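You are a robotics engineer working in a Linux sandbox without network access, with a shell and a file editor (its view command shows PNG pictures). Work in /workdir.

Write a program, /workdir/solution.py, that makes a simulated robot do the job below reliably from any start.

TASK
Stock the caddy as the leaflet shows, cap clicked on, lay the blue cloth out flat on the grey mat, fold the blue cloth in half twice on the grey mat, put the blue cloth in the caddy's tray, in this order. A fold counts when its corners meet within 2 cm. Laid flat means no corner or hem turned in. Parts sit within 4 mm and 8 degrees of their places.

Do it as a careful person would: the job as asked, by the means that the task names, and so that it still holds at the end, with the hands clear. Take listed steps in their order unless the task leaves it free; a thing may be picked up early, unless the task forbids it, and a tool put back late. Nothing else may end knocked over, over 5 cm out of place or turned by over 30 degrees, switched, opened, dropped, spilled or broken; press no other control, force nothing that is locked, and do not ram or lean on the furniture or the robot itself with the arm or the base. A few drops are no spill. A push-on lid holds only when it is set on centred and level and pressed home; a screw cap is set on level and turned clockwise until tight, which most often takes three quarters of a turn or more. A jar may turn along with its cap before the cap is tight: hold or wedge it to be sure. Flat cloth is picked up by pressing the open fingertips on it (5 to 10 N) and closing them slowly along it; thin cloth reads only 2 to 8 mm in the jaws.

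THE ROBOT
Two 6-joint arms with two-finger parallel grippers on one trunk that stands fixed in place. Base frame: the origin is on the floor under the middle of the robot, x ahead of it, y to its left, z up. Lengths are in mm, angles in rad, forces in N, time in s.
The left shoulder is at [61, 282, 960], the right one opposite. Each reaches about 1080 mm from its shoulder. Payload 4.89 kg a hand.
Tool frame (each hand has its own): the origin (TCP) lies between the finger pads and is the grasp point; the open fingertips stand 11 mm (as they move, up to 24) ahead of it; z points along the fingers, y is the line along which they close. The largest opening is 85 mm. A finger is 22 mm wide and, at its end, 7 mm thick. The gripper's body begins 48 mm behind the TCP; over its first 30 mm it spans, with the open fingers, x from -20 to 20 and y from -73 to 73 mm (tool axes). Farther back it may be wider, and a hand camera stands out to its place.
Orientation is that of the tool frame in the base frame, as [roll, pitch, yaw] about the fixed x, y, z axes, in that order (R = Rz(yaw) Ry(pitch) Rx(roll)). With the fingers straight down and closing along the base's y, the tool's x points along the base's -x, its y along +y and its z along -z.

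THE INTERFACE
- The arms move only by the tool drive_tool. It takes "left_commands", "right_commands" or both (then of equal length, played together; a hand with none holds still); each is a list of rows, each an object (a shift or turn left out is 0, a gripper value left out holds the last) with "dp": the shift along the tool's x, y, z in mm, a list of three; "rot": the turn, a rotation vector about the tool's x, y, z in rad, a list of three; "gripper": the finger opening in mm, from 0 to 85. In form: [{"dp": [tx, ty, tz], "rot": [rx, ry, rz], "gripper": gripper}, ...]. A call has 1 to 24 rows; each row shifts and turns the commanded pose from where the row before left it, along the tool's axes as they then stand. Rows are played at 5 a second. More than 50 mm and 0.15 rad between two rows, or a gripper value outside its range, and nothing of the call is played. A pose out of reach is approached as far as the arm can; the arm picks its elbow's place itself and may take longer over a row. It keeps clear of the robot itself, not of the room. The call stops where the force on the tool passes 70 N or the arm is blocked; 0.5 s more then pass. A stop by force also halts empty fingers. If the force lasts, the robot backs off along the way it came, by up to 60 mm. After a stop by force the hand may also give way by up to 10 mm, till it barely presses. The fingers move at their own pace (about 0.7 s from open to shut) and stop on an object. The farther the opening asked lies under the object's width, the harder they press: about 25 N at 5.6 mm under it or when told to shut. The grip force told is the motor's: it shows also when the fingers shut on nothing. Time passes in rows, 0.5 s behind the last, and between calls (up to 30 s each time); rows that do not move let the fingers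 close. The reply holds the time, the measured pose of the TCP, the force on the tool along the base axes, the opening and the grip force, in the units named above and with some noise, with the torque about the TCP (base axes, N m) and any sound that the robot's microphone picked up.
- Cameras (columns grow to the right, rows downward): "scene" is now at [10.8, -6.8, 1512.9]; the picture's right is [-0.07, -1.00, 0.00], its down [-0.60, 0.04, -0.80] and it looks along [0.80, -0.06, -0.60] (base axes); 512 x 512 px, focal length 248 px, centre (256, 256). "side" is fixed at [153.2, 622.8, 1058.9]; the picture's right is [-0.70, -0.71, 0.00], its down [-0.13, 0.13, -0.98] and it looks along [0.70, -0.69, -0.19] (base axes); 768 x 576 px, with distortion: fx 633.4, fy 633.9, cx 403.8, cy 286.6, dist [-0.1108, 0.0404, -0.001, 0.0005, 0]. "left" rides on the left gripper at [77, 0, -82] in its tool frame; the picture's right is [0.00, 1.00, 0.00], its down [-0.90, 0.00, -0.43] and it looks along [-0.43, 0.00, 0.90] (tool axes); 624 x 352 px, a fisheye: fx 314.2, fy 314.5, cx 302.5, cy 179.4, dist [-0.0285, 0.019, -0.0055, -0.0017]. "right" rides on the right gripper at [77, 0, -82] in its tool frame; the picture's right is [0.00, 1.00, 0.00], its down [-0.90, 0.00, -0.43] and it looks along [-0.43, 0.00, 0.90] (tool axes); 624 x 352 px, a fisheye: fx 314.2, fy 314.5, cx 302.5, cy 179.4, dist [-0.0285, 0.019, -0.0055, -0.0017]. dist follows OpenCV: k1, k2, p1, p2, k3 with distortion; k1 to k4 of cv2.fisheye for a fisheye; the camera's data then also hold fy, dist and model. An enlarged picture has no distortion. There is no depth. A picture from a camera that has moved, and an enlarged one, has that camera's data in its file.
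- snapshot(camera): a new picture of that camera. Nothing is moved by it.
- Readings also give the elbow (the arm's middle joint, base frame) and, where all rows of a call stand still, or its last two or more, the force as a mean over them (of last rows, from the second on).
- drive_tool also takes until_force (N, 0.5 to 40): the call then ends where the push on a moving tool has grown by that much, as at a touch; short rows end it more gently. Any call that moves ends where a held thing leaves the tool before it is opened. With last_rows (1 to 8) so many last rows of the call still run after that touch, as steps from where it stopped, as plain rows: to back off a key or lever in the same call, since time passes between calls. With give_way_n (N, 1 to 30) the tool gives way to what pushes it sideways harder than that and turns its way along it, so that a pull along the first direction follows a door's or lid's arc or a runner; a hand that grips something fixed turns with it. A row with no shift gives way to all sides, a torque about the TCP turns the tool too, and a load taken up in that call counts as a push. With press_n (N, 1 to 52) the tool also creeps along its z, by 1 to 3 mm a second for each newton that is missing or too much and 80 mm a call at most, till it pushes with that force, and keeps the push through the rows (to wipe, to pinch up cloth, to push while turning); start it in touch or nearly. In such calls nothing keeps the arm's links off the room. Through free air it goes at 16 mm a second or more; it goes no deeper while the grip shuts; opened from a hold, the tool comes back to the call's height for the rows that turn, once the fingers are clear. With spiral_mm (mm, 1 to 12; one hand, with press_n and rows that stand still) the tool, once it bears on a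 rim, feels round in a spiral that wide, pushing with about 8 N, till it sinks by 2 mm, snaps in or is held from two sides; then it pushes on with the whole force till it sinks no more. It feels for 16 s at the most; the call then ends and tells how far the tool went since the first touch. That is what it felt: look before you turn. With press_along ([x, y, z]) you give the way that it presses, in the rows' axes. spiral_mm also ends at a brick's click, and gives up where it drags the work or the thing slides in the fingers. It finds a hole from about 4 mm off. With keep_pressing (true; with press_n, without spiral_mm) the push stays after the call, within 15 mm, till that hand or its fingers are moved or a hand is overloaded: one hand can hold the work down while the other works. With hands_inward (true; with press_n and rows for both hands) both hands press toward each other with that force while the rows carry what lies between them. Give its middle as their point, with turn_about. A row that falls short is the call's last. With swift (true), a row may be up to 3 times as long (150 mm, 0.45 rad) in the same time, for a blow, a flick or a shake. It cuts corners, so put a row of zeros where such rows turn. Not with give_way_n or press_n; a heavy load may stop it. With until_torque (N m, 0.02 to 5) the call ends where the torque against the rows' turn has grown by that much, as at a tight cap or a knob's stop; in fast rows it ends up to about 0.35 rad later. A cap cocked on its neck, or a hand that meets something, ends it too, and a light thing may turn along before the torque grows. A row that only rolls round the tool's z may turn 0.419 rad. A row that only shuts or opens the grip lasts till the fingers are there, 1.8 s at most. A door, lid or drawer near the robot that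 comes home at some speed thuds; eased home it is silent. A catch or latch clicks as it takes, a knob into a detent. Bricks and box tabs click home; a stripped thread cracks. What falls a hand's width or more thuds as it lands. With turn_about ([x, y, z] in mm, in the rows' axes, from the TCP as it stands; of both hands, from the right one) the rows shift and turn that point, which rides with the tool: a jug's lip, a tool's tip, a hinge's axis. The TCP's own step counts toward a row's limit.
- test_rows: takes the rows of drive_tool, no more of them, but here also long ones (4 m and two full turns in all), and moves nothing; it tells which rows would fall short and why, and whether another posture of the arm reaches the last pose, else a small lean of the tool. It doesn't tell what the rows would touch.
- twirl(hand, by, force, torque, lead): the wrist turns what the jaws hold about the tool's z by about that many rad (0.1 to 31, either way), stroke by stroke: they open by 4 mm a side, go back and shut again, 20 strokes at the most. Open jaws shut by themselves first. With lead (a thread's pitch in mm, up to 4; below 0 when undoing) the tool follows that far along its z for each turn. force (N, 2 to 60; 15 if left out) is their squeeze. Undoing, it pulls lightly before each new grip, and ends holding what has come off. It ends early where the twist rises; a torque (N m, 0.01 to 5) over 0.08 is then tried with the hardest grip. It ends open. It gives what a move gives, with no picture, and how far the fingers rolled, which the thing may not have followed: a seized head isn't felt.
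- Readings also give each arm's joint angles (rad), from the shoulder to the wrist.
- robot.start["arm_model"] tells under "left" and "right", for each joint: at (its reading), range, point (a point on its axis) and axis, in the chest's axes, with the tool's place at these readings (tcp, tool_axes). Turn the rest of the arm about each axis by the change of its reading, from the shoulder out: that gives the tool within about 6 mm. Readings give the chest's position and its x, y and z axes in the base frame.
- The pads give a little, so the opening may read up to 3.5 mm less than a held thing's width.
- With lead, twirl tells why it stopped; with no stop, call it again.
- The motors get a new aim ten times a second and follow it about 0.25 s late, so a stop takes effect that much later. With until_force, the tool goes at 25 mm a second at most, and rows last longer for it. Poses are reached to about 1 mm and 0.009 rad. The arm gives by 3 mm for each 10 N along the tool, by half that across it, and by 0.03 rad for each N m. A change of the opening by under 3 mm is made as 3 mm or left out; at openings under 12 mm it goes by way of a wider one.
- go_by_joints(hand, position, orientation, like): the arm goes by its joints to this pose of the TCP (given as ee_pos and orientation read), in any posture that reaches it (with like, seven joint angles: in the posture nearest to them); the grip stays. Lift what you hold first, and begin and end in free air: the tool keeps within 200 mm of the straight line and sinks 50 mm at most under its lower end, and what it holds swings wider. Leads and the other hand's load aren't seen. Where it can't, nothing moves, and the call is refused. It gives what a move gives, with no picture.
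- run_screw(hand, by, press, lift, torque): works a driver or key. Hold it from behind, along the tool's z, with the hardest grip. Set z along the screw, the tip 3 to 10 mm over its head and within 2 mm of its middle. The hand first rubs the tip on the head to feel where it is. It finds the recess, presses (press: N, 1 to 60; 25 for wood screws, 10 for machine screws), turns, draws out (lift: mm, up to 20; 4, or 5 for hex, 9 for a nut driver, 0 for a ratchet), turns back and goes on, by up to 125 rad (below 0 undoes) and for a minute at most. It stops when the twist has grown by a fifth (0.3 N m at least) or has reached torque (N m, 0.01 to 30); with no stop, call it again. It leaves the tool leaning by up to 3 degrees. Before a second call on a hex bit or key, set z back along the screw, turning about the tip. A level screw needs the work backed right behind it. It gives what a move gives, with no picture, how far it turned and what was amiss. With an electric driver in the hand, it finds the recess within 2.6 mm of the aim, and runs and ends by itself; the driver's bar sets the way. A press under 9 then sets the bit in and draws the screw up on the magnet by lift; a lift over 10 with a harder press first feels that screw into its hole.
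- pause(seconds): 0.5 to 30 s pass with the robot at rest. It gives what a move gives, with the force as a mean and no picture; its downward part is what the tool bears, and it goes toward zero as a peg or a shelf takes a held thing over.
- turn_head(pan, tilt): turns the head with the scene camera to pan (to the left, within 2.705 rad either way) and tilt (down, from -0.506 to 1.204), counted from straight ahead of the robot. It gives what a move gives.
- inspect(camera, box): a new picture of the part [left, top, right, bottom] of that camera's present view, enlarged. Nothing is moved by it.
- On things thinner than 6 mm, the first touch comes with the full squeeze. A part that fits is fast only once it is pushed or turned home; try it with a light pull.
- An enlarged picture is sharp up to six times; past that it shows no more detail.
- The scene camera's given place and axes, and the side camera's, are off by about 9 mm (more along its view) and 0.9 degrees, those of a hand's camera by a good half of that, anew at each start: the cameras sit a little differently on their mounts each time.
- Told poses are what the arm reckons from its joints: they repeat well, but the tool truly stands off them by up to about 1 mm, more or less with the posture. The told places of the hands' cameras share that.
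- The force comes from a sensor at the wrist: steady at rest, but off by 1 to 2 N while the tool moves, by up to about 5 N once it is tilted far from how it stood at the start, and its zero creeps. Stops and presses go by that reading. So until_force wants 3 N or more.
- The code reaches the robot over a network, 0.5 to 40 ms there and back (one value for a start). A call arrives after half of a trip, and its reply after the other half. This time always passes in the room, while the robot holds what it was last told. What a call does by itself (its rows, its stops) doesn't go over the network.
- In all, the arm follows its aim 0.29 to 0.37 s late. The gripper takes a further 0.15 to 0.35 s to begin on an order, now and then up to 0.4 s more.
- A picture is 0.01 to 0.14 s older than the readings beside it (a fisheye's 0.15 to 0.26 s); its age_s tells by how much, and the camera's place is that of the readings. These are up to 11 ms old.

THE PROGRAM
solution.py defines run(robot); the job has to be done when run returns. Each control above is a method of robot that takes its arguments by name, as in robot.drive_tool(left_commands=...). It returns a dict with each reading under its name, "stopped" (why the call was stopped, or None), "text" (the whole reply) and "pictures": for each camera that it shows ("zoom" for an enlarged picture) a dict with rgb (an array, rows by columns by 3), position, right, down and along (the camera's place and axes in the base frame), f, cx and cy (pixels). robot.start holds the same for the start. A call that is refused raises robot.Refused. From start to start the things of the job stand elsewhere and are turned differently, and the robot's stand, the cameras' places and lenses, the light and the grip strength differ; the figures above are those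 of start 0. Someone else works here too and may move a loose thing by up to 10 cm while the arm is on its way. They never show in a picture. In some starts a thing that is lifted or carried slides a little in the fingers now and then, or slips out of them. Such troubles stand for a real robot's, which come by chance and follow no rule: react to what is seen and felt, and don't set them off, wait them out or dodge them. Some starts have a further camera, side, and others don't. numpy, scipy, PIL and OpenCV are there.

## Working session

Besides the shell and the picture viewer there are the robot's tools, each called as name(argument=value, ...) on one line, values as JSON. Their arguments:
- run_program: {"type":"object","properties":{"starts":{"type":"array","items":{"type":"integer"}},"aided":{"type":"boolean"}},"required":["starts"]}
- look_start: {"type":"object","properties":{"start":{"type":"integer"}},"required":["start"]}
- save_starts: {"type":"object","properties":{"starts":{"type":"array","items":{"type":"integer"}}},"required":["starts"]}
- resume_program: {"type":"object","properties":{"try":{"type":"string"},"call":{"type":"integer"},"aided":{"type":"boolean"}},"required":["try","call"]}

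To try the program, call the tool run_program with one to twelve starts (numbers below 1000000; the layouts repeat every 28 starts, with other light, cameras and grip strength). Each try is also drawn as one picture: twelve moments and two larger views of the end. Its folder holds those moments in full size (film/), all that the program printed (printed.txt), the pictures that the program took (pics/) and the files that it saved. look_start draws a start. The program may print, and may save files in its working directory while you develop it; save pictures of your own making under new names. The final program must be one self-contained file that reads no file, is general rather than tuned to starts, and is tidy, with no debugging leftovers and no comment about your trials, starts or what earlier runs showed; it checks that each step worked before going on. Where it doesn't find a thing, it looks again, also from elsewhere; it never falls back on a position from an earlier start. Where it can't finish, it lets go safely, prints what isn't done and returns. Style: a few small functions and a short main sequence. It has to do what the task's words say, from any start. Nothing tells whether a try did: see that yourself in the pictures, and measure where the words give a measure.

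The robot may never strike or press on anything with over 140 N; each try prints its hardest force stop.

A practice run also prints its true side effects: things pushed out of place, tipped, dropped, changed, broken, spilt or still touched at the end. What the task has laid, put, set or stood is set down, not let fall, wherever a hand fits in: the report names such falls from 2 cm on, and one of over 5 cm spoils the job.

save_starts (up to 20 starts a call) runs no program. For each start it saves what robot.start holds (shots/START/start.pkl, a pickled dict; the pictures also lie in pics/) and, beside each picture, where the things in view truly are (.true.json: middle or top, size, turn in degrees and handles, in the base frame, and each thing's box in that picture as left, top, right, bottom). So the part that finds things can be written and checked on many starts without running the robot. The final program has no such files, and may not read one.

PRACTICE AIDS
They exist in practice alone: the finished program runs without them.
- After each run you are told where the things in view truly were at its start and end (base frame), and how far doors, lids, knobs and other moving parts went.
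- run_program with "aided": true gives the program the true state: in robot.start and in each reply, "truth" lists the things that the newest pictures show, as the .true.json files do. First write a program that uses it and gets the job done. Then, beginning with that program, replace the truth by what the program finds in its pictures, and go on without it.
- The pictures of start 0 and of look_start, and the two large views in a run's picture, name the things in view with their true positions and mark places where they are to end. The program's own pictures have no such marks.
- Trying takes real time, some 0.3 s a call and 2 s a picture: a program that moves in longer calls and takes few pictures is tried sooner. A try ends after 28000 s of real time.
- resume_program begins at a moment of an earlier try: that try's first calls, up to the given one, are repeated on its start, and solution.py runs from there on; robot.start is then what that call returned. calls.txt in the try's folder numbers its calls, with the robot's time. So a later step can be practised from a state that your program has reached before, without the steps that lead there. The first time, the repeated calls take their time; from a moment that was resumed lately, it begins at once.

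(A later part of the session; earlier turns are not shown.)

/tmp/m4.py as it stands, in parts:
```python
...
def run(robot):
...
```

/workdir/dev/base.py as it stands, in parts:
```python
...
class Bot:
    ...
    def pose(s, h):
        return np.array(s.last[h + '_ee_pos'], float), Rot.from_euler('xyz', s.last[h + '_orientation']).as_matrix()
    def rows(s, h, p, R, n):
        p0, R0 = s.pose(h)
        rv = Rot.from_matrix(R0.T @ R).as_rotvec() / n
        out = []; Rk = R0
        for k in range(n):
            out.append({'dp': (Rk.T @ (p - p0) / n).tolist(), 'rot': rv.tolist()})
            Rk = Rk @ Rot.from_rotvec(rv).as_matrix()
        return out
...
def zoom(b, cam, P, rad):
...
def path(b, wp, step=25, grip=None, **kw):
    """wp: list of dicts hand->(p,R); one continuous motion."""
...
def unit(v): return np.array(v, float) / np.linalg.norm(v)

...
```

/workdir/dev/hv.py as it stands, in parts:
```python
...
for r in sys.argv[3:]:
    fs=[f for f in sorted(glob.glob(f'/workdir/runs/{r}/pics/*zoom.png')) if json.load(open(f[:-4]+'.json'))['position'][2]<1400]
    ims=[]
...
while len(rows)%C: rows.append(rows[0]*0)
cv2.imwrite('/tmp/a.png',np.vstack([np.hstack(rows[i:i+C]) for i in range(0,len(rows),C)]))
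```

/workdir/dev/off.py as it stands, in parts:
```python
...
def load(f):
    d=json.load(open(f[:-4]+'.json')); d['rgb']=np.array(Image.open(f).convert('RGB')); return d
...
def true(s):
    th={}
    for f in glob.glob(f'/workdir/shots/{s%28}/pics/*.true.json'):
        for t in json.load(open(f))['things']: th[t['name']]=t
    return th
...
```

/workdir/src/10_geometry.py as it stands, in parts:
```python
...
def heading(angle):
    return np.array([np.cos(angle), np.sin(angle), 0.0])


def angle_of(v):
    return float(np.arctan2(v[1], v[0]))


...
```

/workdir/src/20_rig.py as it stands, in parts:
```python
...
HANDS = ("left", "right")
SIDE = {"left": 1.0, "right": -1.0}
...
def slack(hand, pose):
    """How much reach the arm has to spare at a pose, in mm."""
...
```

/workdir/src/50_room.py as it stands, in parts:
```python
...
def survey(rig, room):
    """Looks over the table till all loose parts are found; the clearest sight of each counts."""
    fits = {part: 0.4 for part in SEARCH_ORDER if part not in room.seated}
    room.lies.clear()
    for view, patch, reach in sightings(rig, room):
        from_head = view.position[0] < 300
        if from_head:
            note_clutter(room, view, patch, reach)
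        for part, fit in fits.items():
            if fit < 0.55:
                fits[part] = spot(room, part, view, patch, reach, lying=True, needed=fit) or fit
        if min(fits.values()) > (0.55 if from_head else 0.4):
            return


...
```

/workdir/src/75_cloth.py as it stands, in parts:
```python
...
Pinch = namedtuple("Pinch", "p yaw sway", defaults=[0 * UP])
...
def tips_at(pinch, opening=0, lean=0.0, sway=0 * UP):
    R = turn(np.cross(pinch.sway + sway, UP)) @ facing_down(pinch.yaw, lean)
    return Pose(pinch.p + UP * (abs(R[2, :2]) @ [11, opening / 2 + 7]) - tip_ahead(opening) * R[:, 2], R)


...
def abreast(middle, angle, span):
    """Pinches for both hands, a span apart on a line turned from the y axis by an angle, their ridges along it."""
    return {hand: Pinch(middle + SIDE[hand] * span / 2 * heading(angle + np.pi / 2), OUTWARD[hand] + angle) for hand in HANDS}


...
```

View /tmp/b.png

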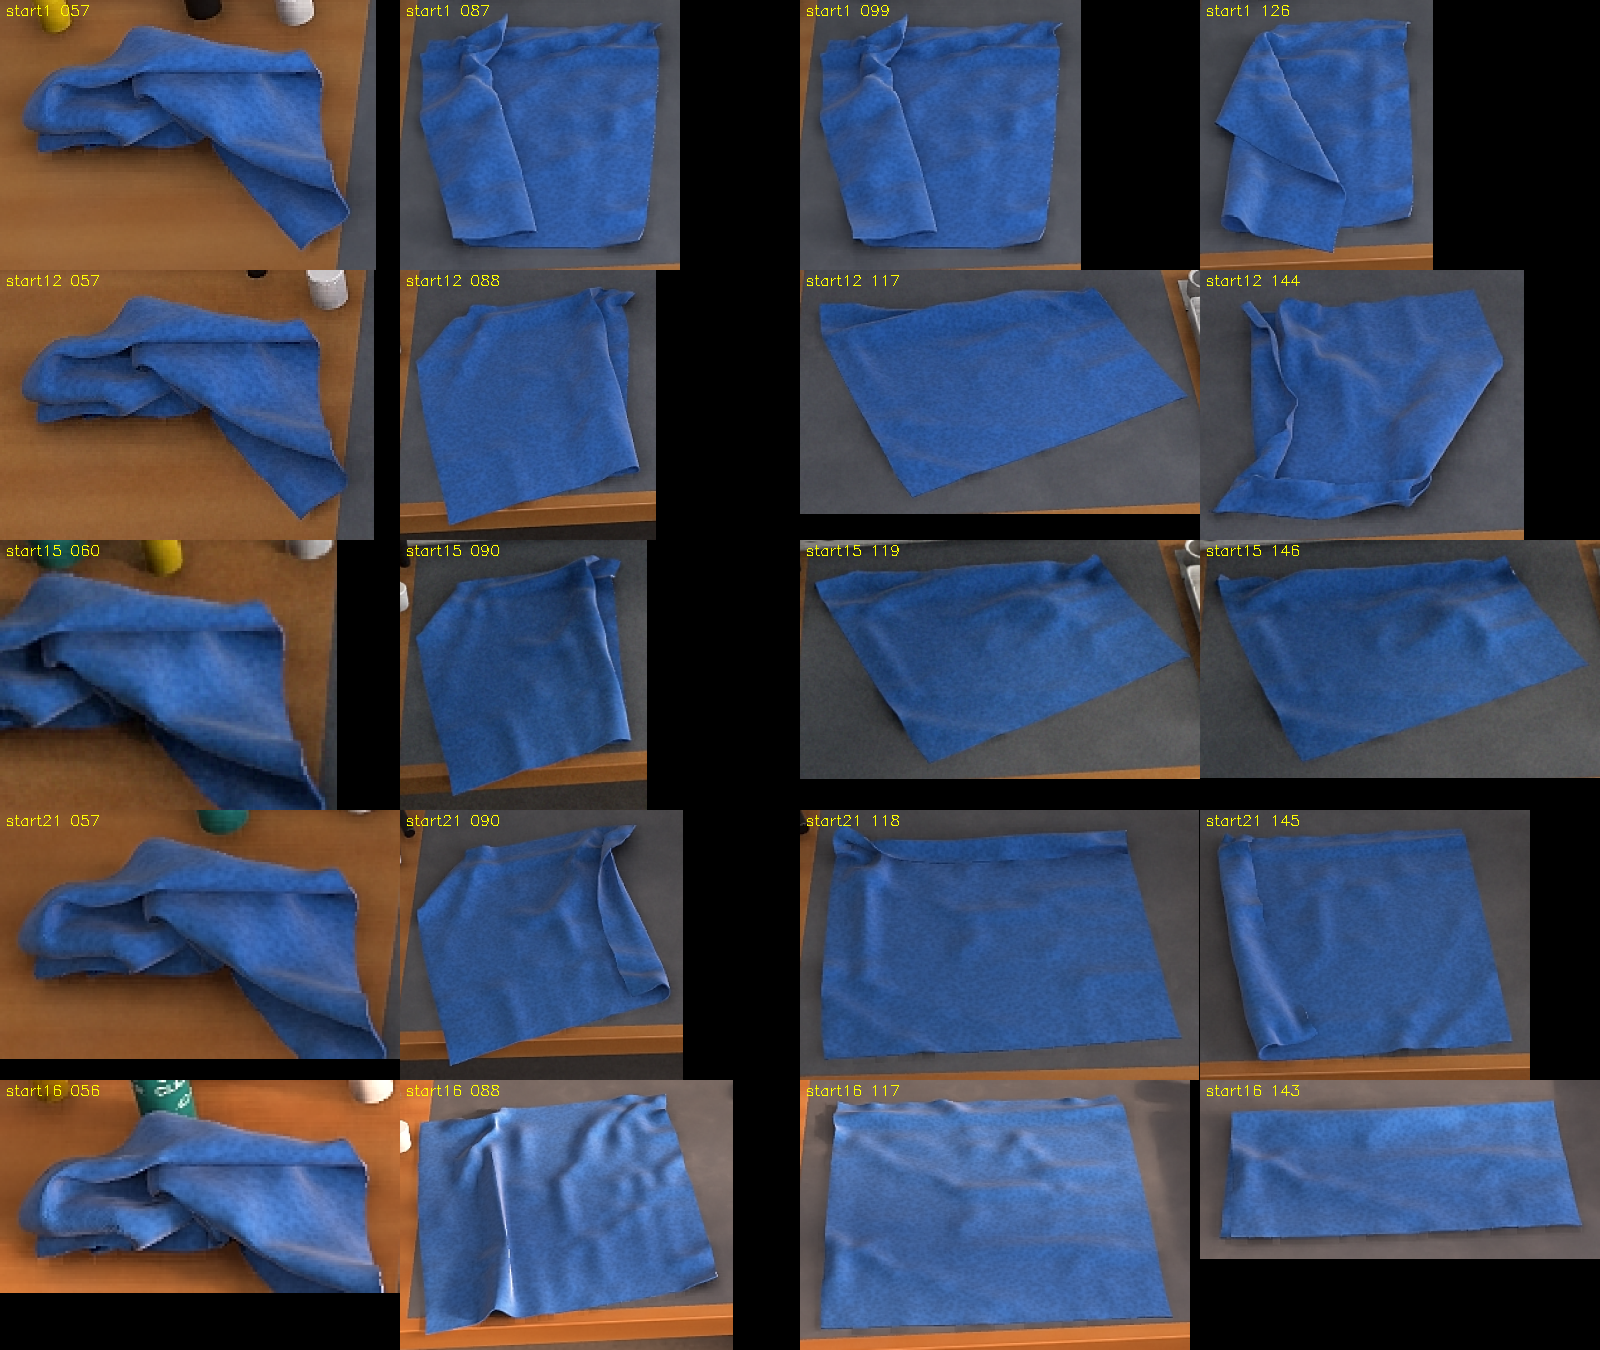

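```bash
cd /workdir; cat > dev/last.py <<'E'
"""python3 dev/last.py N run... : the last N head views of the cloth, per run"""
import cv2,glob,json,sys,re,numpy as np
N=int(sys.argv[1]); rows=[]; W,H=(400,300)
for r in sys.argv[2:]:
    fs=[f for f in sorted(glob.glob(f'/workdir/runs/{r}/pics/*zoom.png')) if json.load(open(f[:-4]+'.json'))['position'][2]>1400]
    ims=[]
    for f in fs[-N:]:
        im=cv2.imread(f); h,w=im.shape[:2]; b=(im[...,0].astype(int)-im[...,2]>50); b=cv2.morphologyEx(b.astype(np.uint8),cv2.MORPH_OPEN,np.ones((9,9)))
        n,lab,st,_=cv2.connectedComponentsWithStats(b); x,y,ww,hh,_=st[1+np.argmax(st[1:,4])]
        im=im[max(0,y-15):y+hh+15,max(0,x-15):x+ww+15]; s=min(W/im.shape[1],H/im.shape[0]); im=cv2.resize(im,None,fx=s,fy=s,interpolation=cv2.INTER_CUBIC)
        c=np.zeros((H,W,3),np.uint8); c[:im.shape[0],:im.shape[1]]=im[:H,:W]; cv2.putText(c,r[4:]+' '+f.split('/')[-1][:3],(5,15),0,0.5,(0,255,255),1); ims.append(c)
    rows+=ims+[np.zeros((H,W,3),np.uint8)]*(N-len(ims))
C=4 if N!=3 else 3
while len(rows)%C: rows.append(rows[0]*0)
cv2.imwrite('/tmp/a.png',np.vstack([np.hstack(rows[i:i+C]) for i in range(0,len(rows),C)]))
E
python3 dev/last.py 2 048_start5 048_start8 048_start10 048_start16 048_start23 048_start24; grep 'T blue' runs/048_start5/log.txt | tail -2; ls runs/048_start5; cat dev/spy.py; python3 - <<'E'
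import json,glob
f=glob.glob('/workdir/shots/*/pics/*scene.true.json')[0]
d=json.load(open(f))
for t in (d if isinstance(d,list) else d['things'] if 'things' in d else d.values()):
    if 'blue' in str(t)[:80]: print(t)
E
```

```text
      T blue cloth [[766.0, -371.0, 750.0], [[698.0, -295.0, 746.0], [701.0, -294.0, 748.0], [693.0, -316.0, 756.0], [701.0, -297.0, 745.0]], 0.24, 777.0]
      T blue cloth [[766.0, -374.0, 748.0], [[698.0, -297.0, 746.0], [701.0, -296.0, 748.0], [693.0, -318.0, 756.0], [701.0, -299.0, 745.0]], 0.26, 765.0]
calls.txt
film
film.png
log.txt
pics
printed.txt
solution.py

# ---------------------------------------------------------------- dev only
import time as _time, pickle as _pickle, traceback as _tb, sys as _sys
np.set_printoptions(precision=2, suppress=True, linewidth=200)
_LOG = []
def _fmt(a):
    if isinstance(a, (float, np.floating)): return f"{a:.3f}"
    if isinstance(a, tuple): return "(" + ", ".join(_fmt(x) for x in a) + ")"
    return str(a)
def trace(*a):
    with open("log.txt", "a") as f: f.write("## " + " ".join(_fmt(x) for x in a) + "\n")
class Spy:
    def __init__(s, robot):
        s.r = robot; s.start = robot.start; s.Refused = robot.Refused; s.n = 0; s.truth = {}
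        open("log.txt", "w").close(); s.note(robot.start)
    def note(s, r):
        out = ""
        for t in r.get("truth", []) or []:
            key = [t.get(k) for k in ("centre", "tilt", "own_corners", "lies_open", "top_z") if k in t]
            if s.truth.get(t["name"], [None])[0] != key and key: out += f"      T {t['name']} {key}\n"
            s.truth[t["name"]] = (key, t)
        return out
    def __getattr__(s, name):
        def call(**kw):
            s.n += 1
            r = getattr(s.r, name)(**kw)
            line = f"{s.n} {r.get('time_s')} {name[:5]} " + " ".join(f"{k.replace('_commands', '')}={len(v) if 'commands' in k else v}" for k, v in kw.items())
            for h in ("left", "right"):
                if h + "_commands" in kw or kw.get("hand") == h:
                    line += f" {h[0]}{r[h+'_ee_pos']} F{r[h+'_wrist_force']} w{r[h+'_gripper_width']} g{r[h+'_grasp_force']}"
            if name not in ("snapshot", "inspect"):
                note = r["text"].split("time_s")[0].strip()
                extra = {k: v for k, v in r.items() if k not in s.start and k != "truth" and "joints allow" not in k and "mean force" not in k}
                if note or r["stopped"] or extra: line += f" !! {(r['stopped'] or '')[:110]} | {note.replace(r['stopped'] or '@', '')} {extra or ''}"
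            with open("log.txt", "a") as f: f.write(line + "\n" + s.note(r))
            return r
        return call
{'name': 'blue cloth', 'centre': [756.0, 256.0, 757.0], 'corners': [[779.0, 172.0, 755.0], [801.0, 354.0, 741.0], [746.0, 356.0, 755.0], [644.0, 172.0, 741.0]], 'top_z': 790.0, 'own_corners': [[801.0, 354.0, 741.0], [755.0, 279.0, 741.0], [644.0, 172.0, 741.0], [820.0, 243.0, 741.0]], 'lies_open': 0.21, 'box': [178, 300, 219, 330]}
```

View /tmp/a.png

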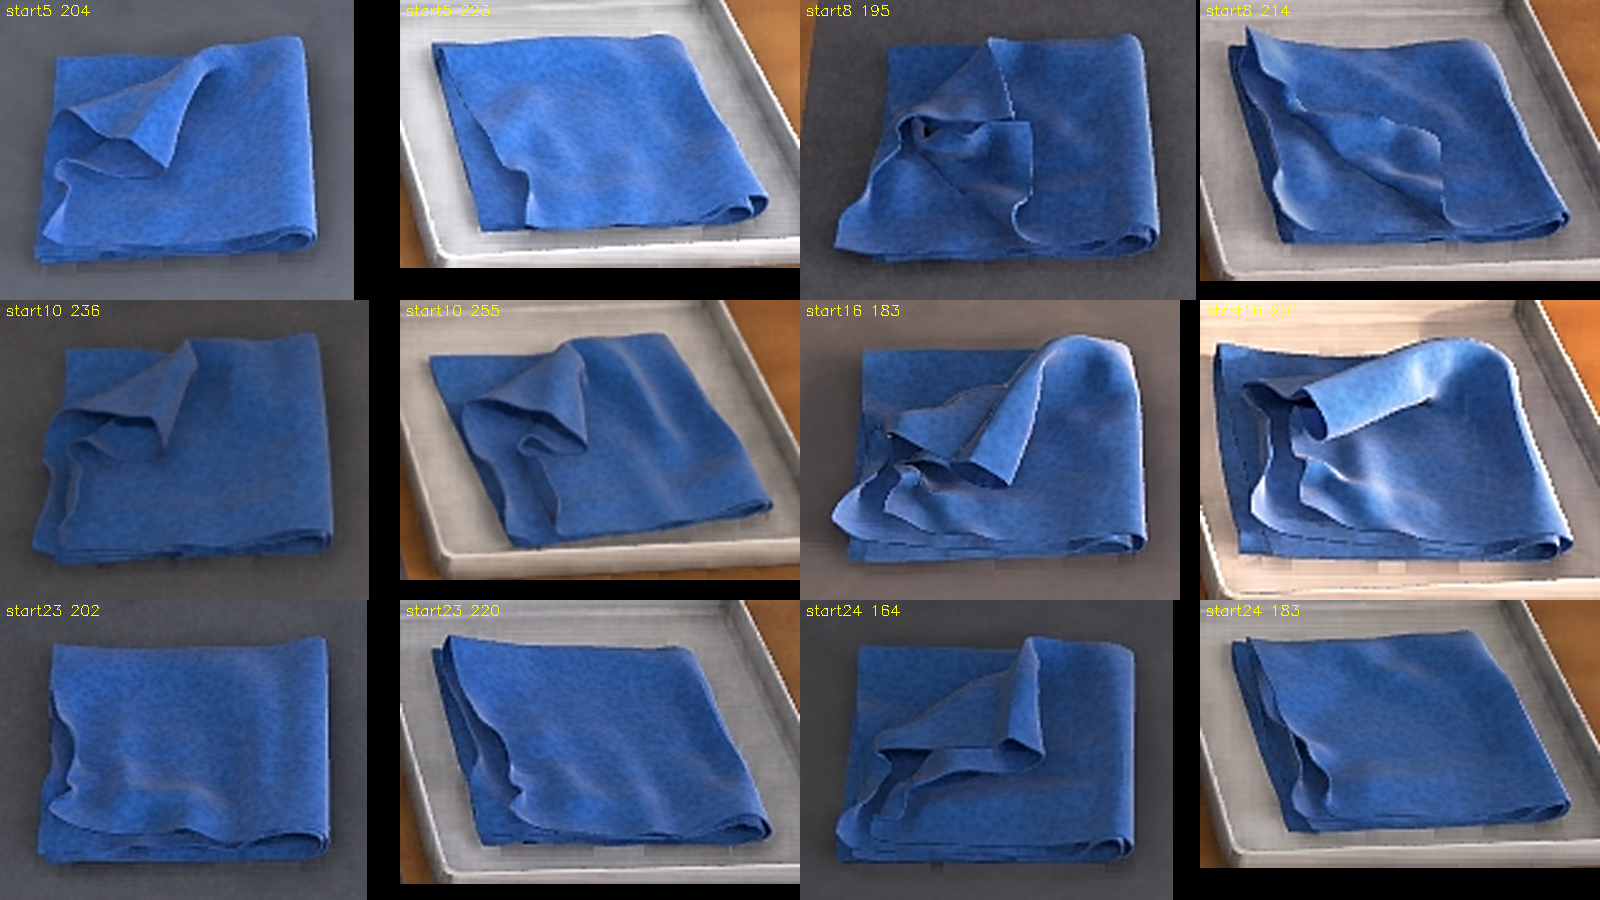

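```bash
cd /workdir; python3 - <<'E'
import pickle,glob,re,numpy as np
s=pickle.load(open(glob.glob('shots/*/start.pkl')[0],'rb'))
for j in s['arm_model']['right']['joints'] if 'joints' in s['arm_model']['right'] else s['arm_model']['right']: print(j)
for d in sorted(glob.glob('runs/0[34]*_start*')):
    try: L=open(d+'/log.txt').read().split('\n')
    except: continue
    st=[i for i,l in enumerate(L) if l.startswith('## state')]
    if len(st)<2 or not L[st[0]].startswith('## state 0.2'): continue
    seg=L[st[0]:st[1]]
    p=[l for l in seg if 'press_n=7' in l]
    if not p: continue
    pos=re.findall(r'([lr])\[([^\]]*)\]',p[0]); pin=[l for l in seg if l.startswith('## pinch')]; stt=[l for l in seg if l.startswith('## stretch')]
    T=[l for l in L[:st[1]] if 'T blue' in l]; op=eval(T[-1][T[-1].index('[['):])[2] if T else None
    op2=None
    if len(st)>2:
        T=[l for l in L[:st[2]] if 'T blue' in l]; op2=eval(T[-1][T[-1].index('[['):])[2] if T else None
    print(d[5:],[(h,[int(float(x)) for x in v.split(',')]) for h,v in pos],re.findall(r'\(([\d.]+),',pin[0]) if pin else '',stt[0][10:14] if stt else '',op,op2)
E
diff <(sed -n '/^def hem_grips/,/^def corner_pinches/p' runs/047_start5/solution.py) <(sed -n '/^def hem_grips/,/^def corner_pinches/p' solution.py)
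```

```text
at
range
point
axis
slides
tcp
tool_axes
030_start0 [('l', [772, 192, 768]), ('r', [675, 163, 767])] ['2.3', '2.3']  102 0.62 None
032_start1 [('l', [775, 191, 768]), ('r', [673, 162, 767])] ['2.4', '7.5']  0.37 0.32
032_start10 [('l', [776, 192, 768]), ('r', [675, 163, 768])] ['2.4', '5.6']  0.53 0.91
032_start12 [('l', [777, 191, 767]), ('r', [673, 162, 767])] ['7.2', '6.8']  0.54 0.67
032_start13 [('l', [776, 191, 767]), ('r', [673, 163, 767])] ['6.4', '7.0']  0.48 0.39
032_start15 [('l', [775, 193, 768]), ('r', [674, 163, 767])] ['2.8', '5.6']  0.58 0.86
032_start16 [('l', [777, 192, 768]), ('r', [675, 164, 767])] ['2.9', '1.9']  0.59 0.88
032_start17 [('l', [776, 192, 768]), ('r', [672, 163, 767])] ['6.8', '6.8']  0.6 0.87
032_start21 [('l', [777, 193, 768]), ('r', [674, 163, 768])] ['5.5', '4.3']  0.59 0.81
032_start23 [('l', [777, 192, 768]), ('r', [674, 165, 767])] ['2.3', '6.1']  0.56 0.64
032_start24 [('l', [776, 192, 768]), ('r', [674, 162, 766])] ['4.3', '6.6']  0.57 0.57
032_start5 [('l', [774, 194, 768]), ('r', [673, 162, 766])] ['2.4', '2.0']  0.51 0.88
032_start8 [('l', [776, 193, 768]), ('r', [673, 163, 767])] ['2.0', '6.4']  0.44 0.56
037_start5 [('l', [775, 193, 768]), ('r', [673, 163, 766])] ['2.4', '5.6']  0.45 0.44
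038_start5 [('l', [781, 190, 769]), ('r', [668, 167, 766])] ['2.0', '1.5']  0.56 0.86
039_start5 [('l', [781, 190, 769]), ('r', [668, 166, 766])] ['1.5', '2.0']  173 0.91 0.35
040_start1 [('l', [781, 189, 769]), ('r', [670, 168, 767])] ['2.4', '2.1']  144 0.7 0.71
040_start10 [('l', [784, 190, 769]), ('r', [670, 169, 768])] ['2.4', '2.4']  176 0.91 0.98
040_start12 [('l', [781, 188, 768]), ('r', [671, 170, 768])] ['4.4', '2.3']  165 0.92 0.97
040_start13 [('l', [782, 188, 769]), ('r', [669, 168, 767])] ['2.6', '2.6']  183 0.91 0.41
040_start15 [('l', [782, 190, 769]), ('r', [669, 169, 767])] ['3.2', '2.4']  187 0.93 0.97
040_start16 [('l', [784, 189, 769]), ('r', [669, 169, 768])] ['1.6', '1.9']  154 0.78 0.43
040_start17 [('l', [781, 190, 769]), ('r', [669, 167, 767])] ['2.4', '3.3']  145 0.71 0.78
040_start21 [('l', [782, 189, 769]), ('r', [670, 168, 767])] ['2.4', '2.4']  171 0.93 0.97
040_start23 [('l', [782, 189, 769]), ('r', [671, 168, 767])] ['1.5', '2.3']  181 0.93 0.98
040_start24 [('l', [783, 189, 769]), ('r', [669, 167, 766])] ['1.6', '1.6']  182 0.94 0.97
040_start5 [('l', [781, 191, 769]), ('r', [669, 167, 766])] ['3.2', '2.4']  150 0.9 0.92
040_start8 [('l', [782, 190, 769]), ('r', [669, 168, 767])] ['2.4', '2.0']  144 0.72 0.79
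047_start1 [('l', [765, 189, 768]), ('r', [662, 161, 767])] ['2.1', '2.1']  98. 0.59 0.49
047_start10 [('l', [783, 189, 769]), ('r', [661, 163, 767])] ['2.4', '1.5']  178 0.91 0.96
047_start12 [('l', [782, 188, 768]), ('r', [663, 163, 767])] ['2.0', '2.0']  159 0.9 0.99
047_start13 [('l', [779, 189, 769]), ('r', [662, 162, 767])] ['1.9', '1.6']  182 0.95 0.98
047_start15 [('l', [782, 190, 769]), ('r', [660, 162, 767])] ['1.6', '1.6']  179 0.89 0.96
047_start16 [('l', [768, 189, 769]), ('r', [662, 164, 767])] ['2.4', '1.9']  102 0.67 0.94
047_start17 [('l', [781, 190, 769]), ('r', [661, 163, 766])] ['2.4', '2.0']  186 0.93 0.98
047_start21 [('l', [783, 190, 769]), ('r', [660, 162, 767])] ['1.7', '1.7']  182 0.94 0.97
047_start23 [('l', [767, 190, 769]), ('r', [663, 164, 767])] ['2.3', '1.9']  99. 0.65 0.94
047_start24 [('l', [784, 189, 769]), ('r', [661, 162, 766])] ['2.3', '2.0']  155 0.74 0.96
047_start5 [('l', [766, 190, 769]), ('r', [662, 162, 765])] ['1.3', '1.5']  132 0.66 0.98
047_start8 [('l', [767, 190, 769]), ('r', [661, 164, 767])] ['1.1', '1.5']  0.33 0.37
048_start1 [('l', [780, 202, 770]), ('r', [669, 166, 767])] ['3.3', '2.1']  142 0.63 0.63
048_start10 [('l', [790, 190, 768]), ('r', [669, 170, 768])] ['2.0', '1.5']  188 0.89 0.98
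048_start12 [('l', [788, 189, 767]), ('r', [670, 169, 768])] ['2.0', '2.0']  155 0.71 0.76
048_start13 [('l', [787, 191, 768]), ('r', [669, 168, 767])] ['5.8', '1.9']  0.36 0.38
048_start15 [('l', [789, 190, 768]), ('r', [670, 167, 767])] ['1.6', '2.4']  155 0.69 0.78
048_start16 [('l', [783, 202, 770]), ('r', [670, 169, 768])] ['1.9', '1.9']  176 0.91 0.97
048_start17 [('l', [789, 191, 768]), ('r', [669, 167, 767])] ['7.9', '2.4']  0.4 0.37
048_start21 [('l', [788, 189, 768]), ('r', [670, 169, 767])] ['5.5', '1.9']  191 0.78 0.86
048_start23 [('l', [782, 203, 771]), ('r', [671, 169, 766])] ['2.3', '2.3']  143 0.7 0.96
048_start24 [('l', [789, 190, 768]), ('r', [671, 168, 767])] ['2.0', '2.0']  178 0.91 0.96
048_start5 [('l', [781, 203, 770]), ('r', [670, 166, 765])] ['2.4', '2.4']  128 0.7 0.95
048_start8 [('l', [781, 202, 771]), ('r', [669, 167, 767])] ['2.4', '2.0']  155 0.8 0.96
11c11
<                 points = [ring[k] + V["in"] * np.cross(UP, way * unit(ring[k + 8] - ring[k - 8])) for k in (11, far)]
---
>                 points = [tip.p + 30 * tip.inward, ring[far] + V["in"] * np.cross(UP, way * unit(ring[far + 8] - ring[far - 8]))]
21a22
>     rig.drive({hand: [shift_row(rig, hand, -1.5 * SIDE[hand] * unit(way))] for hand in HANDS})
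56c57
<         stops = laying_way(room, room.cloth + 125 * travel, travel, CLOTH_SIDE - 20, None if away else 50)
---
>         stops = laying_way(room, room.cloth + 115 * travel, travel, CLOTH_SIDE - 20, None if away else 50)
59,60c60,61
<             release(rig, room, HANDS, 22 * travel)
<             return laid + 22 * travel + turn(UP * (final - angle)) @ (tip.p - corner)
---
>             release(rig, room, HANDS, 26 * travel)
>             return laid + 26 * travel + turn(UP * (final - angle)) @ (tip.p - corner)
```

```bash
cd /workdir; python3 - <<'E'
import pickle,glob,re,numpy as np
s=pickle.load(open(sorted(glob.glob('shots/*/start.pkl'))[0],'rb'))
for h in ('left','right'):
    for k,v in s['arm_model'][h].items(): print(h,k,np.round(v,2).tolist())
E
grep -h -B0 -E 'other arm' runs/04[078]*/log.txt | cut -c1-230 | head -30; ls dev
```

```text
left at [-0.01, 0.12, 0.0, 1.61, 1.73, 1.57, -0.01]
left range [[-2.97, 2.97], [-1.66, 1.95], [0.0, 0.0], [0.03, 2.86], [-1.15, 4.76], [-2.97, 2.97], [-3.05, 3.05]]
left point [[60.0, 420.0, 0.0], [61.2, 282.0, 0.0], [61.2, 282.0, 0.0], [110.5, 413.4, 422.0], [497.7, 416.8, 361.2], [498.8, 289.8, 361.2], [598.8, 290.6, 261.2]]
left axis [[0.0, 0.0, -1.0], [-0.01, 1.0, 0.0], [0.0, 0.0, 0.0], [-0.01, 1.0, 0.0], [0.01, -1.0, 0.0], [1.0, 0.01, 0.0], [-0.0, 0.0, 1.0]]
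112 226.6 drive left=9 right=9 l[721.0, 21.9, 921.8] F[-0.6, -0.2, -0.6] w2.0 g44.5 r[918.2, 80.8, 943.4] F[-1.7, -2.9, -0.8] w2.4 g44.7 !!  |  {'left hand out of reach, approached as far as the arm can': 'row 9 (row 9: the arm wo
--
186 411.4 drive right=18 left=18 l[681.3, 95.2, 891.5] F[-1.3, 0.4, -0.3] w69.9 g0.1 r[910.6, 68.0, 891.2] F[-1.4, 1.7, 0.9] w69.9 g0.1 !!  |  {'right hand out of reach, approached as far as the arm can': 'row 15 (row 15: the arm 
--
190 413.9 drive right=6 left=6 l[681.8, 95.6, 864.5] F[-1.9, 0.0, 0.6] w30.0 g0.0 r[911.1, 68.7, 886.1] F[-1.8, 0.9, 1.1] w30.0 g0.1 !!  |  {'right hand out of reach, approached as far as the arm can': 'row 1 (row 1: the arm would
--
191 414.9 drive left=3 l[681.7, 95.3, 883.2] F[-1.1, -0.6, -0.8] w30.0 g0.1 !!  |  {'left hand out of reach, approached as far as the arm can': 'row 2 (row 2: the arm would meet the other arm; short by 11.0 mm and 0.0 rad)'}
192 415.8 drive left=1 l[681.8, 95.3, 883.3] F[-1.3, -0.5, -0.9] w30.0 g0.0 !!  |  {'left hand out of reach, approached as far as the arm can': 'row 1 (row 1: the arm would meet the other arm; short by 7.0 mm and 0.0 rad)'}
--
112 240.7 drive right=18 left=18 l[867.4, -68.2, 913.8] F[0.4, -1.2, -1.3] w70.8 g0.1 r[653.5, -167.1, 914.2] F[-0.2, -0.3, 0.0] w70.0 g0.0 !! stopped in row 15 (left hand): the arm was blocked (arm near the other arm); the comman
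--
116 242.8 drive right=7 left=7 l[887.7, -107.9, 854.6] F[0.0, -0.9, -1.1] w30.8 g0.0 r[660.0, -134.3, 836.7] F[-0.7, 0.6, 0.9] w30.0 g0.0 !!  |  {'left hand out of reach, approached as far as the arm can': 'row 3 (row 3: the arm w
--
122 255.4 drive right=19 left=19 l[872.4, -68.3, 912.9] F[0.2, -1.2, -1.0] w70.8 g0.1 r[654.8, -163.7, 914.3] F[-0.3, -0.4, 0.6] w70.0 g0.0 !! stopped in row 16 (left hand): the arm was blocked (arm near the other arm); the comman
--
126 257.5 drive right=7 left=7 l[889.5, -107.5, 855.3] F[-0.5, -1.2, -0.6] w30.8 g0.0 r[660.1, -133.2, 836.8] F[-0.9, 0.3, 1.0] w30.0 g0.1 !!  |  {'left hand out of reach, approached as far as the arm can': 'row 3 (row 3: the arm 
--
132 270.3 drive right=19 left=19 l[874.9, -83.4, 909.2] F[0.1, -1.5, -1.8] w70.8 g0.1 r[655.6, -156.3, 908.3] F[-0.1, 0.5, 0.5] w70.0 g0.1 !! stopped in row 17 (left hand): the arm was blocked (arm near the other arm); the command
--
136 272.8 drive right=6 left=6 l[889.9, -110.7, 859.5] F[-0.5, -1.3, -0.4] w30.4 g0.1 r[660.0, -133.6, 843.7] F[-0.7, 0.3, 1.3] w30.0 g0.0 !!  |  {'left hand out of reach, approached as far as the arm can': 'row 2 (row 2: the arm 
--
142 285.1 drive right=19 left=19 l[870.3, -68.8, 912.8] F[-0.3, -1.5, -1.5] w70.4 g0.0 r[653.4, -164.5, 913.6] F[0.3, 0.4, 0.2] w70.0 g0.1 !! stopped in row 16 (left hand): the arm was blocked (arm near the other arm); the command
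--
146 287.3 drive right=7 left=7 l[889.1, -107.3, 855.5] F[-0.3, -1.0, -0.6] w30.4 g0.1 r[659.9, -132.6, 837.0] F[-1.0, 0.4, 1.3] w30.0 g0.1 !!  |  {'left hand out of reach, approached as far as the arm can': 'row 3 (row 3: the arm 
--
111 252.4 drive right=19 left=19 l[866.4, -76.4, 912.7] F[0.5, 0.5, -1.3] w70.9 g0.0 r[645.4, -172.3, 913.6] F[0.1, -1.1, 0.3] w69.9 g0.1 !! stopped in row 16 (left hand): the arm was blocked (arm near the other arm); the commande
--
115 255.5 drive right=7 left=7 l[885.1, -116.1, 849.4] F[0.5, 1.0, 0.1] w30.8 g0.0 r[649.5, -143.8, 836.3] F[0.6, 0.2, 0.5] w30.0 g0.0 !!  |  {'left hand out of reach, approached as far as the arm can': 'row 3 (row 3: the arm woul
--
121 268.0 drive right=19 left=19 l[864.0, -68.9, 911.0] F[0.5, 0.4, -0.6] w70.9 g0.0 r[645.2, -175.6, 914.8] F[0.9, -0.1, 0.2] w69.9 g0.0 !! stopped in row 16 (left hand): the arm was blocked (arm near the other arm); the commande
base.py
brief.sh
build.sh
cl.py
ed.py
f1.py
folds.py
hv.py
last.py
mont.py
mounts010.pkl
off.py
old028
old036
old037
old040
pics.py
replay.py
res.py
spy.py
st.py
unr.pyTraceback (most recent call last):
  File "<stdin>", line 4, in <module>
    return _wrapfunc(a, 'round', decimals=decimals, out=out)
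    return _wrapit(obj, method, *args, **kwds)
    result = getattr(arr, method)(*args, **kwds)
numpy._core._exceptions._UFuncOutputCastingError: Cannot cast ufunc 'multiply' output from dtype('float64') to dtype('bool') with casting rule 'same_kind'
```

```bash
cd /workdir; mkdir -p dev/old048; cp src/* dev/old048/; cat dev/base.py dev/ed.py; cat > dev/arms.py <<'E'
import sys; sys.path.insert(0,'/workdir/dev')
import glob
for f in sorted(glob.glob('/workdir/src/*.py')): exec(open(f).read())
def links(hand, pose):
    f=pose.R[:,2]; base=np.array([60,420*SIDE[hand],960.])
    w3=pose.p-242*f; w=w3-base
    swing=angle_of(w)+SIDE[hand]*np.arcsin(min(1,127/np.hypot(*w[:2]))); n=heading(swing+np.pi/2)
    w2=w3-100*unit(np.cross(f,n)); w1=w2+127*n*SIDE[hand]
    d=w1-base; L=np.linalg.norm(d); a=(425**2-392**2+L*L)/2/L; h=np.sqrt(max(0,425**2-a*a))
    up=unit(np.cross(d,n)); up*=np.sign(up[2]); el=base+d/L*a+up*h
    cam=pose.p+pose.R@[77,0,-82]
    seg=lambda a,b,r,name:[(a+(b-a)*t,r,name) for t in np.linspace(0,1,12)]
    return seg(el,w1,45,'fore')+seg(w1,w2,45,'w12')+seg(w2,w3,45,'w23')+seg(w3,pose.p-120*f,45,'flange')+seg(pose.p+pose.R@[0,-50,-65],pose.p+pose.R@[0,50,-65],23,'body')+[(cam,28,'cam')]+seg(pose.p-50*f,pose.p+15*f,15,'fing')
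def gap(l,r):
    A,B=links('left',l),links('right',r)
    return min((round(float(np.linalg.norm(a[0]-b[0])-a[1]-b[1])),a[2],b[2]) for a in A for b in B)
if __name__=='__main__':
    P=lambda x,y,z=740:np.array([x,y,z],float)
    for s in (104,115): print('abreast',s,gap(*[tips_at(p) for p in abreast(P(750,-40),0,s).values()]))
    for name,(l,r) in {'13':(P(905,-140),P(660,-150)),'1':(P(681,95),P(935,68)),'left hem':(P(660,100),P(915,100))}.items():
        al=unit(l-r)
        for sw in (0.3,0.5):
            ps=[Pinch(p,0,sw*al[0]*al) for p in (l,r)]
            print(name,sw,gap(*map(tips_at,ps)),[round(slack(h,tips_at(p))) for h,p in zip(HANDS,ps)])
E
python3 dev/arms.py
```

```text
import numpy as np, cv2, pickle, time
from scipy.spatial.transform import Rotation as Rot

def down(yaw=0.0, lean=0.0):
    """Tool pointing down; yaw 0 closes along y; lean tips the fingers forward (about the closing axis)."""
    R0 = np.array([[-1., 0, 0], [0, 1, 0], [0, 0, -1]])
    return Rot.from_euler('z', yaw).as_matrix() @ R0 @ Rot.from_euler('y', lean).as_matrix()

class Bot:
    def __init__(s, robot):
        s.r = robot; s.last = robot.start; s.n = 0
        s.cmd = {h: s.pose(h) for h in ('left', 'right')}
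    def pose(s, h):
        return np.array(s.last[h + '_ee_pos'], float), Rot.from_euler('xyz', s.last[h + '_orientation']).as_matrix()
    def rows(s, h, p, R, n):
        p0, R0 = s.pose(h)
        rv = Rot.from_matrix(R0.T @ R).as_rotvec() / n
        out = []; Rk = R0
        for k in range(n):
            out.append({'dp': (Rk.T @ (p - p0) / n).tolist(), 'rot': rv.tolist()})
            Rk = Rk @ Rot.from_rotvec(rv).as_matrix()
        return out
    def move(s, step=45, grip=None, **kw):
        tg = {h: kw.pop(h) for h in ('left', 'right') if h in kw}
        n = 1
        for h, (p, R) in tg.items():
            p0, R0 = s.pose(h)
            n = max(n, int(np.ceil(np.linalg.norm(np.array(p) - p0) / step)), int(np.ceil(Rot.from_matrix(R0.T @ R).magnitude() / 0.14)))
        rows = {h + '_commands': s.rows(h, np.array(p, float), R, n) for h, (p, R) in tg.items()}
        if grip is not None:
            for v in rows.values(): v[0]['gripper'] = grip
        for i in range(0, n, 24):
            s.last = s.r.drive_tool(**{k: v[i:i + 24] for k, v in rows.items()}, **kw)
            if s.last['stopped']: print('stopped', s.last['stopped']); break
        return s.last

def project(p, P):
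    v = np.asarray(P, float) - p['position']
    x, y, z = v @ p['right'], v @ p['down'], v @ p['along']
    if p.get('model') == 'fisheye':
        r = np.hypot(x, y) + 1e-9; th = np.arctan2(r, z); k = p['dist']
        d = th * (1 + k[0] * th**2 + k[1] * th**4 + k[2] * th**6 + k[3] * th**8) / r
        return np.stack([p['cx'] + p['f'] * d * x, p['cy'] + p['fy'] * d * y], -1)
    return np.stack([p['cx'] + p['f'] * x / z, p['cy'] + p['f'] * y / z], -1)

def zoom(b, cam, P, rad):
    if cam == 'scene' or cam == 'side':
        p = b.cams.get(cam) if hasattr(b, 'cams') else None
        if p is None:
            if not hasattr(b, 'cams'): b.cams = {}
            p = b.cams[cam] = b.r.snapshot(camera=cam)['pictures'][cam]
    else:
        p = b.r.snapshot(camera=cam)['pictures'][cam]
    c = project(p, P); r = rad * p['f'] / np.linalg.norm(np.array(P) - p['position'])
    H, W = p['rgb'].shape[:2]
    box = [int(max(0, c[0] - r)), int(max(0, c[1] - r)), int(min(W, c[0] + r)), int(min(H, c[1] + r))]
    r = b.r.inspect(camera=cam, box=box)
    cloth(r)
    return r['pictures']['zoom']

def cloth(r):
    for t in r.get('truth', []) if isinstance(r.get('truth', []), list) else r['truth'].get('things', []):
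        if t['name'] == 'blue cloth':
            print('   cloth', t['own_corners'], t['top_z'], t['lies_open']); return t

def st(b, h, tag=''):
    r = b.last
    print(tag, r['time_s'], h, r[h + '_ee_pos'], 'F', r[h + '_wrist_force'], 'w', r[h + '_gripper_width'], r[h + '_grasp_force'], r['stopped'], '|', r['text'].split('time_s')[0].strip())

def path(b, wp, step=25, grip=None, **kw):
    """wp: list of dicts hand->(p,R); one continuous motion."""
    hs = list(wp[0]); cur = {h: b.pose(h) for h in hs}; rows = {h: [] for h in hs}
    for w in wp:
        n = 1
        for h in hs:
            n = max(n, int(np.ceil(np.linalg.norm(np.array(w[h][0]) - cur[h][0]) / w.get('step', step))), int(np.ceil(Rot.from_matrix(cur[h][1].T @ w[h][1]).magnitude() / 0.14)))
        for h in hs:
            p0, Rk = cur[h]; p, R = np.array(w[h][0], float), w[h][1]
            rv = Rot.from_matrix(Rk.T @ R).as_rotvec() / n
            for k in range(n):
                rows[h].append({'dp': (Rk.T @ (p - p0) / n).tolist(), 'rot': rv.tolist()})
                Rk = Rk @ Rot.from_rotvec(rv).as_matrix()
            cur[h] = (p, R)
    if grip is not None:
        for h in hs: rows[h][0]['gripper'] = grip
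    for i in range(0, len(rows[hs[0]]), 24):
        b.last = b.r.drive_tool(**{h + '_commands': v[i:i + 24] for h, v in rows.items()}, **kw)
        note = b.last['text'].split('time_s')[0].strip()
        if note: print('NOTE', note)
        if b.last['stopped']: print('stopped', b.last['stopped']); break

def tip(w):
    return 11 + 13 * (1 - (w / 85.) ** 2.6)

def pinch(b, h, p, R, w=40, z0=740, f=6):
    p = np.array([p[0], p[1], z0]) - R[:, 2] * tip(w)
    b.move(**{h: (p + [0, 0, 30], R)}, grip=w)
    b.move(**{h: (p + [0, 0, 5], R)})
    b.last = b.r.drive_tool(**{h + '_commands': [{}] * 2}, press_n=f); st(b, h, 'press')
    b.last = b.r.drive_tool(**{h + '_commands': [{'gripper': float(g)} for g in list(np.arange(w - 7, 0, -7)) + [0, 0]]}, press_n=f); st(b, h, 'close')

def stretch_of(h, p, R):
    """Distance from the shoulder to the first wrist joint (the arm is straight at 817)."""
    s = 1 if h == 'left' else -1
    W = np.array(p, float) - 242 * R[:, 2] - [60, 420 * s, 960]
    a = np.arctan2(W[1], W[0]) + s * np.arcsin(min(1, 127 / np.hypot(W[0], W[1])))
    n = np.array([-np.sin(a), np.cos(a), 0])
    e = np.cross(R[:, 2], n); e /= np.linalg.norm(e)
    J = W - 100 * e
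    return np.linalg.norm(J - n * (J @ n))

def both(b, rows, **kw):
    b.last = b.r.drive_tool(**{h + '_commands': v for h, v in rows.items()}, **kw)
    note = b.last['text'].split('time_s')[0].strip()
    if note or b.last['stopped']: print('NOTE', note, b.last['stopped'])

def pinch2(b, tg, w=36, z0=740, f=6, dw=6):
    P = {h: (np.array([p[0], p[1], z0]) - R[:, 2] * tip(w), R) for h, (p, R) in tg.items()}
    path(b, [{h: (p + [0, 0, 40], R) for h, (p, R) in P.items()} | {}, {h: (p + [0, 0, 4], R) for h, (p, R) in P.items()}], step=40, grip=w)
    both(b, {h: [{}] * 2 for h in tg}, press_n=f)
    for h in tg: st(b, h, 'press')
    both(b, {h: [{'gripper': float(g)} for g in list(np.arange(w - dw, 0, -dw)) + [0, 0]] for h in tg}, press_n=f)
    for h in tg: st(b, h, 'close')

def jaws(b, h):
    b.r.inspect(camera=h, box=[242, 170, 362, 290])

def truth(b):
    return np.array(cloth(b.r.snapshot(camera='scene'))['own_corners'])

def up(b, dz, hs=('left', 'right'), **kw):
    b.move(**{h: (b.pose(h)[0] + [0, 0, dz], b.pose(h)[1]) for h in hs}, **kw)

def unit(v): return np.array(v, float) / np.linalg.norm(v)

def tilt(R, ang, yaw=0):
    return Rot.from_rotvec(-ang * np.array([-np.sin(yaw), np.cos(yaw), 0])).as_matrix() @ R
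def sub(f,a,b,n=1):
    f='/workdir/src/'+f if '/' not in f else f
    s=open(f).read(); assert s.count(a)==n,(f,a,s.count(a)); open(f,'w').write(s.replace(a,b))
def cut(f,a,b,new):
    f='/workdir/src/'+f if '/' not in f else f
    s=open(f).read(); i=s.index(a); j=s.index(b,i) if b else len(s); open(f,'w').write(s[:i]+new+s[j:])
abreast 104 (14, 'flange', 'flange')
abreast 115 (25, 'flange', 'flange')
13 0.3 (66, 'w12', 'flange') [-43, 327]
13 0.5 (47, 'w12', 'flange') [-11, 364]
1 0.3 (74, 'flange', 'w12') [283, -31]
1 0.5 (55, 'flange', 'w12') [320, 1]
left hem 0.3 (69, 'flange', 'w12') [300, -26]
left hem 0.5 (49, 'flange', 'w12') [335, 7]
```

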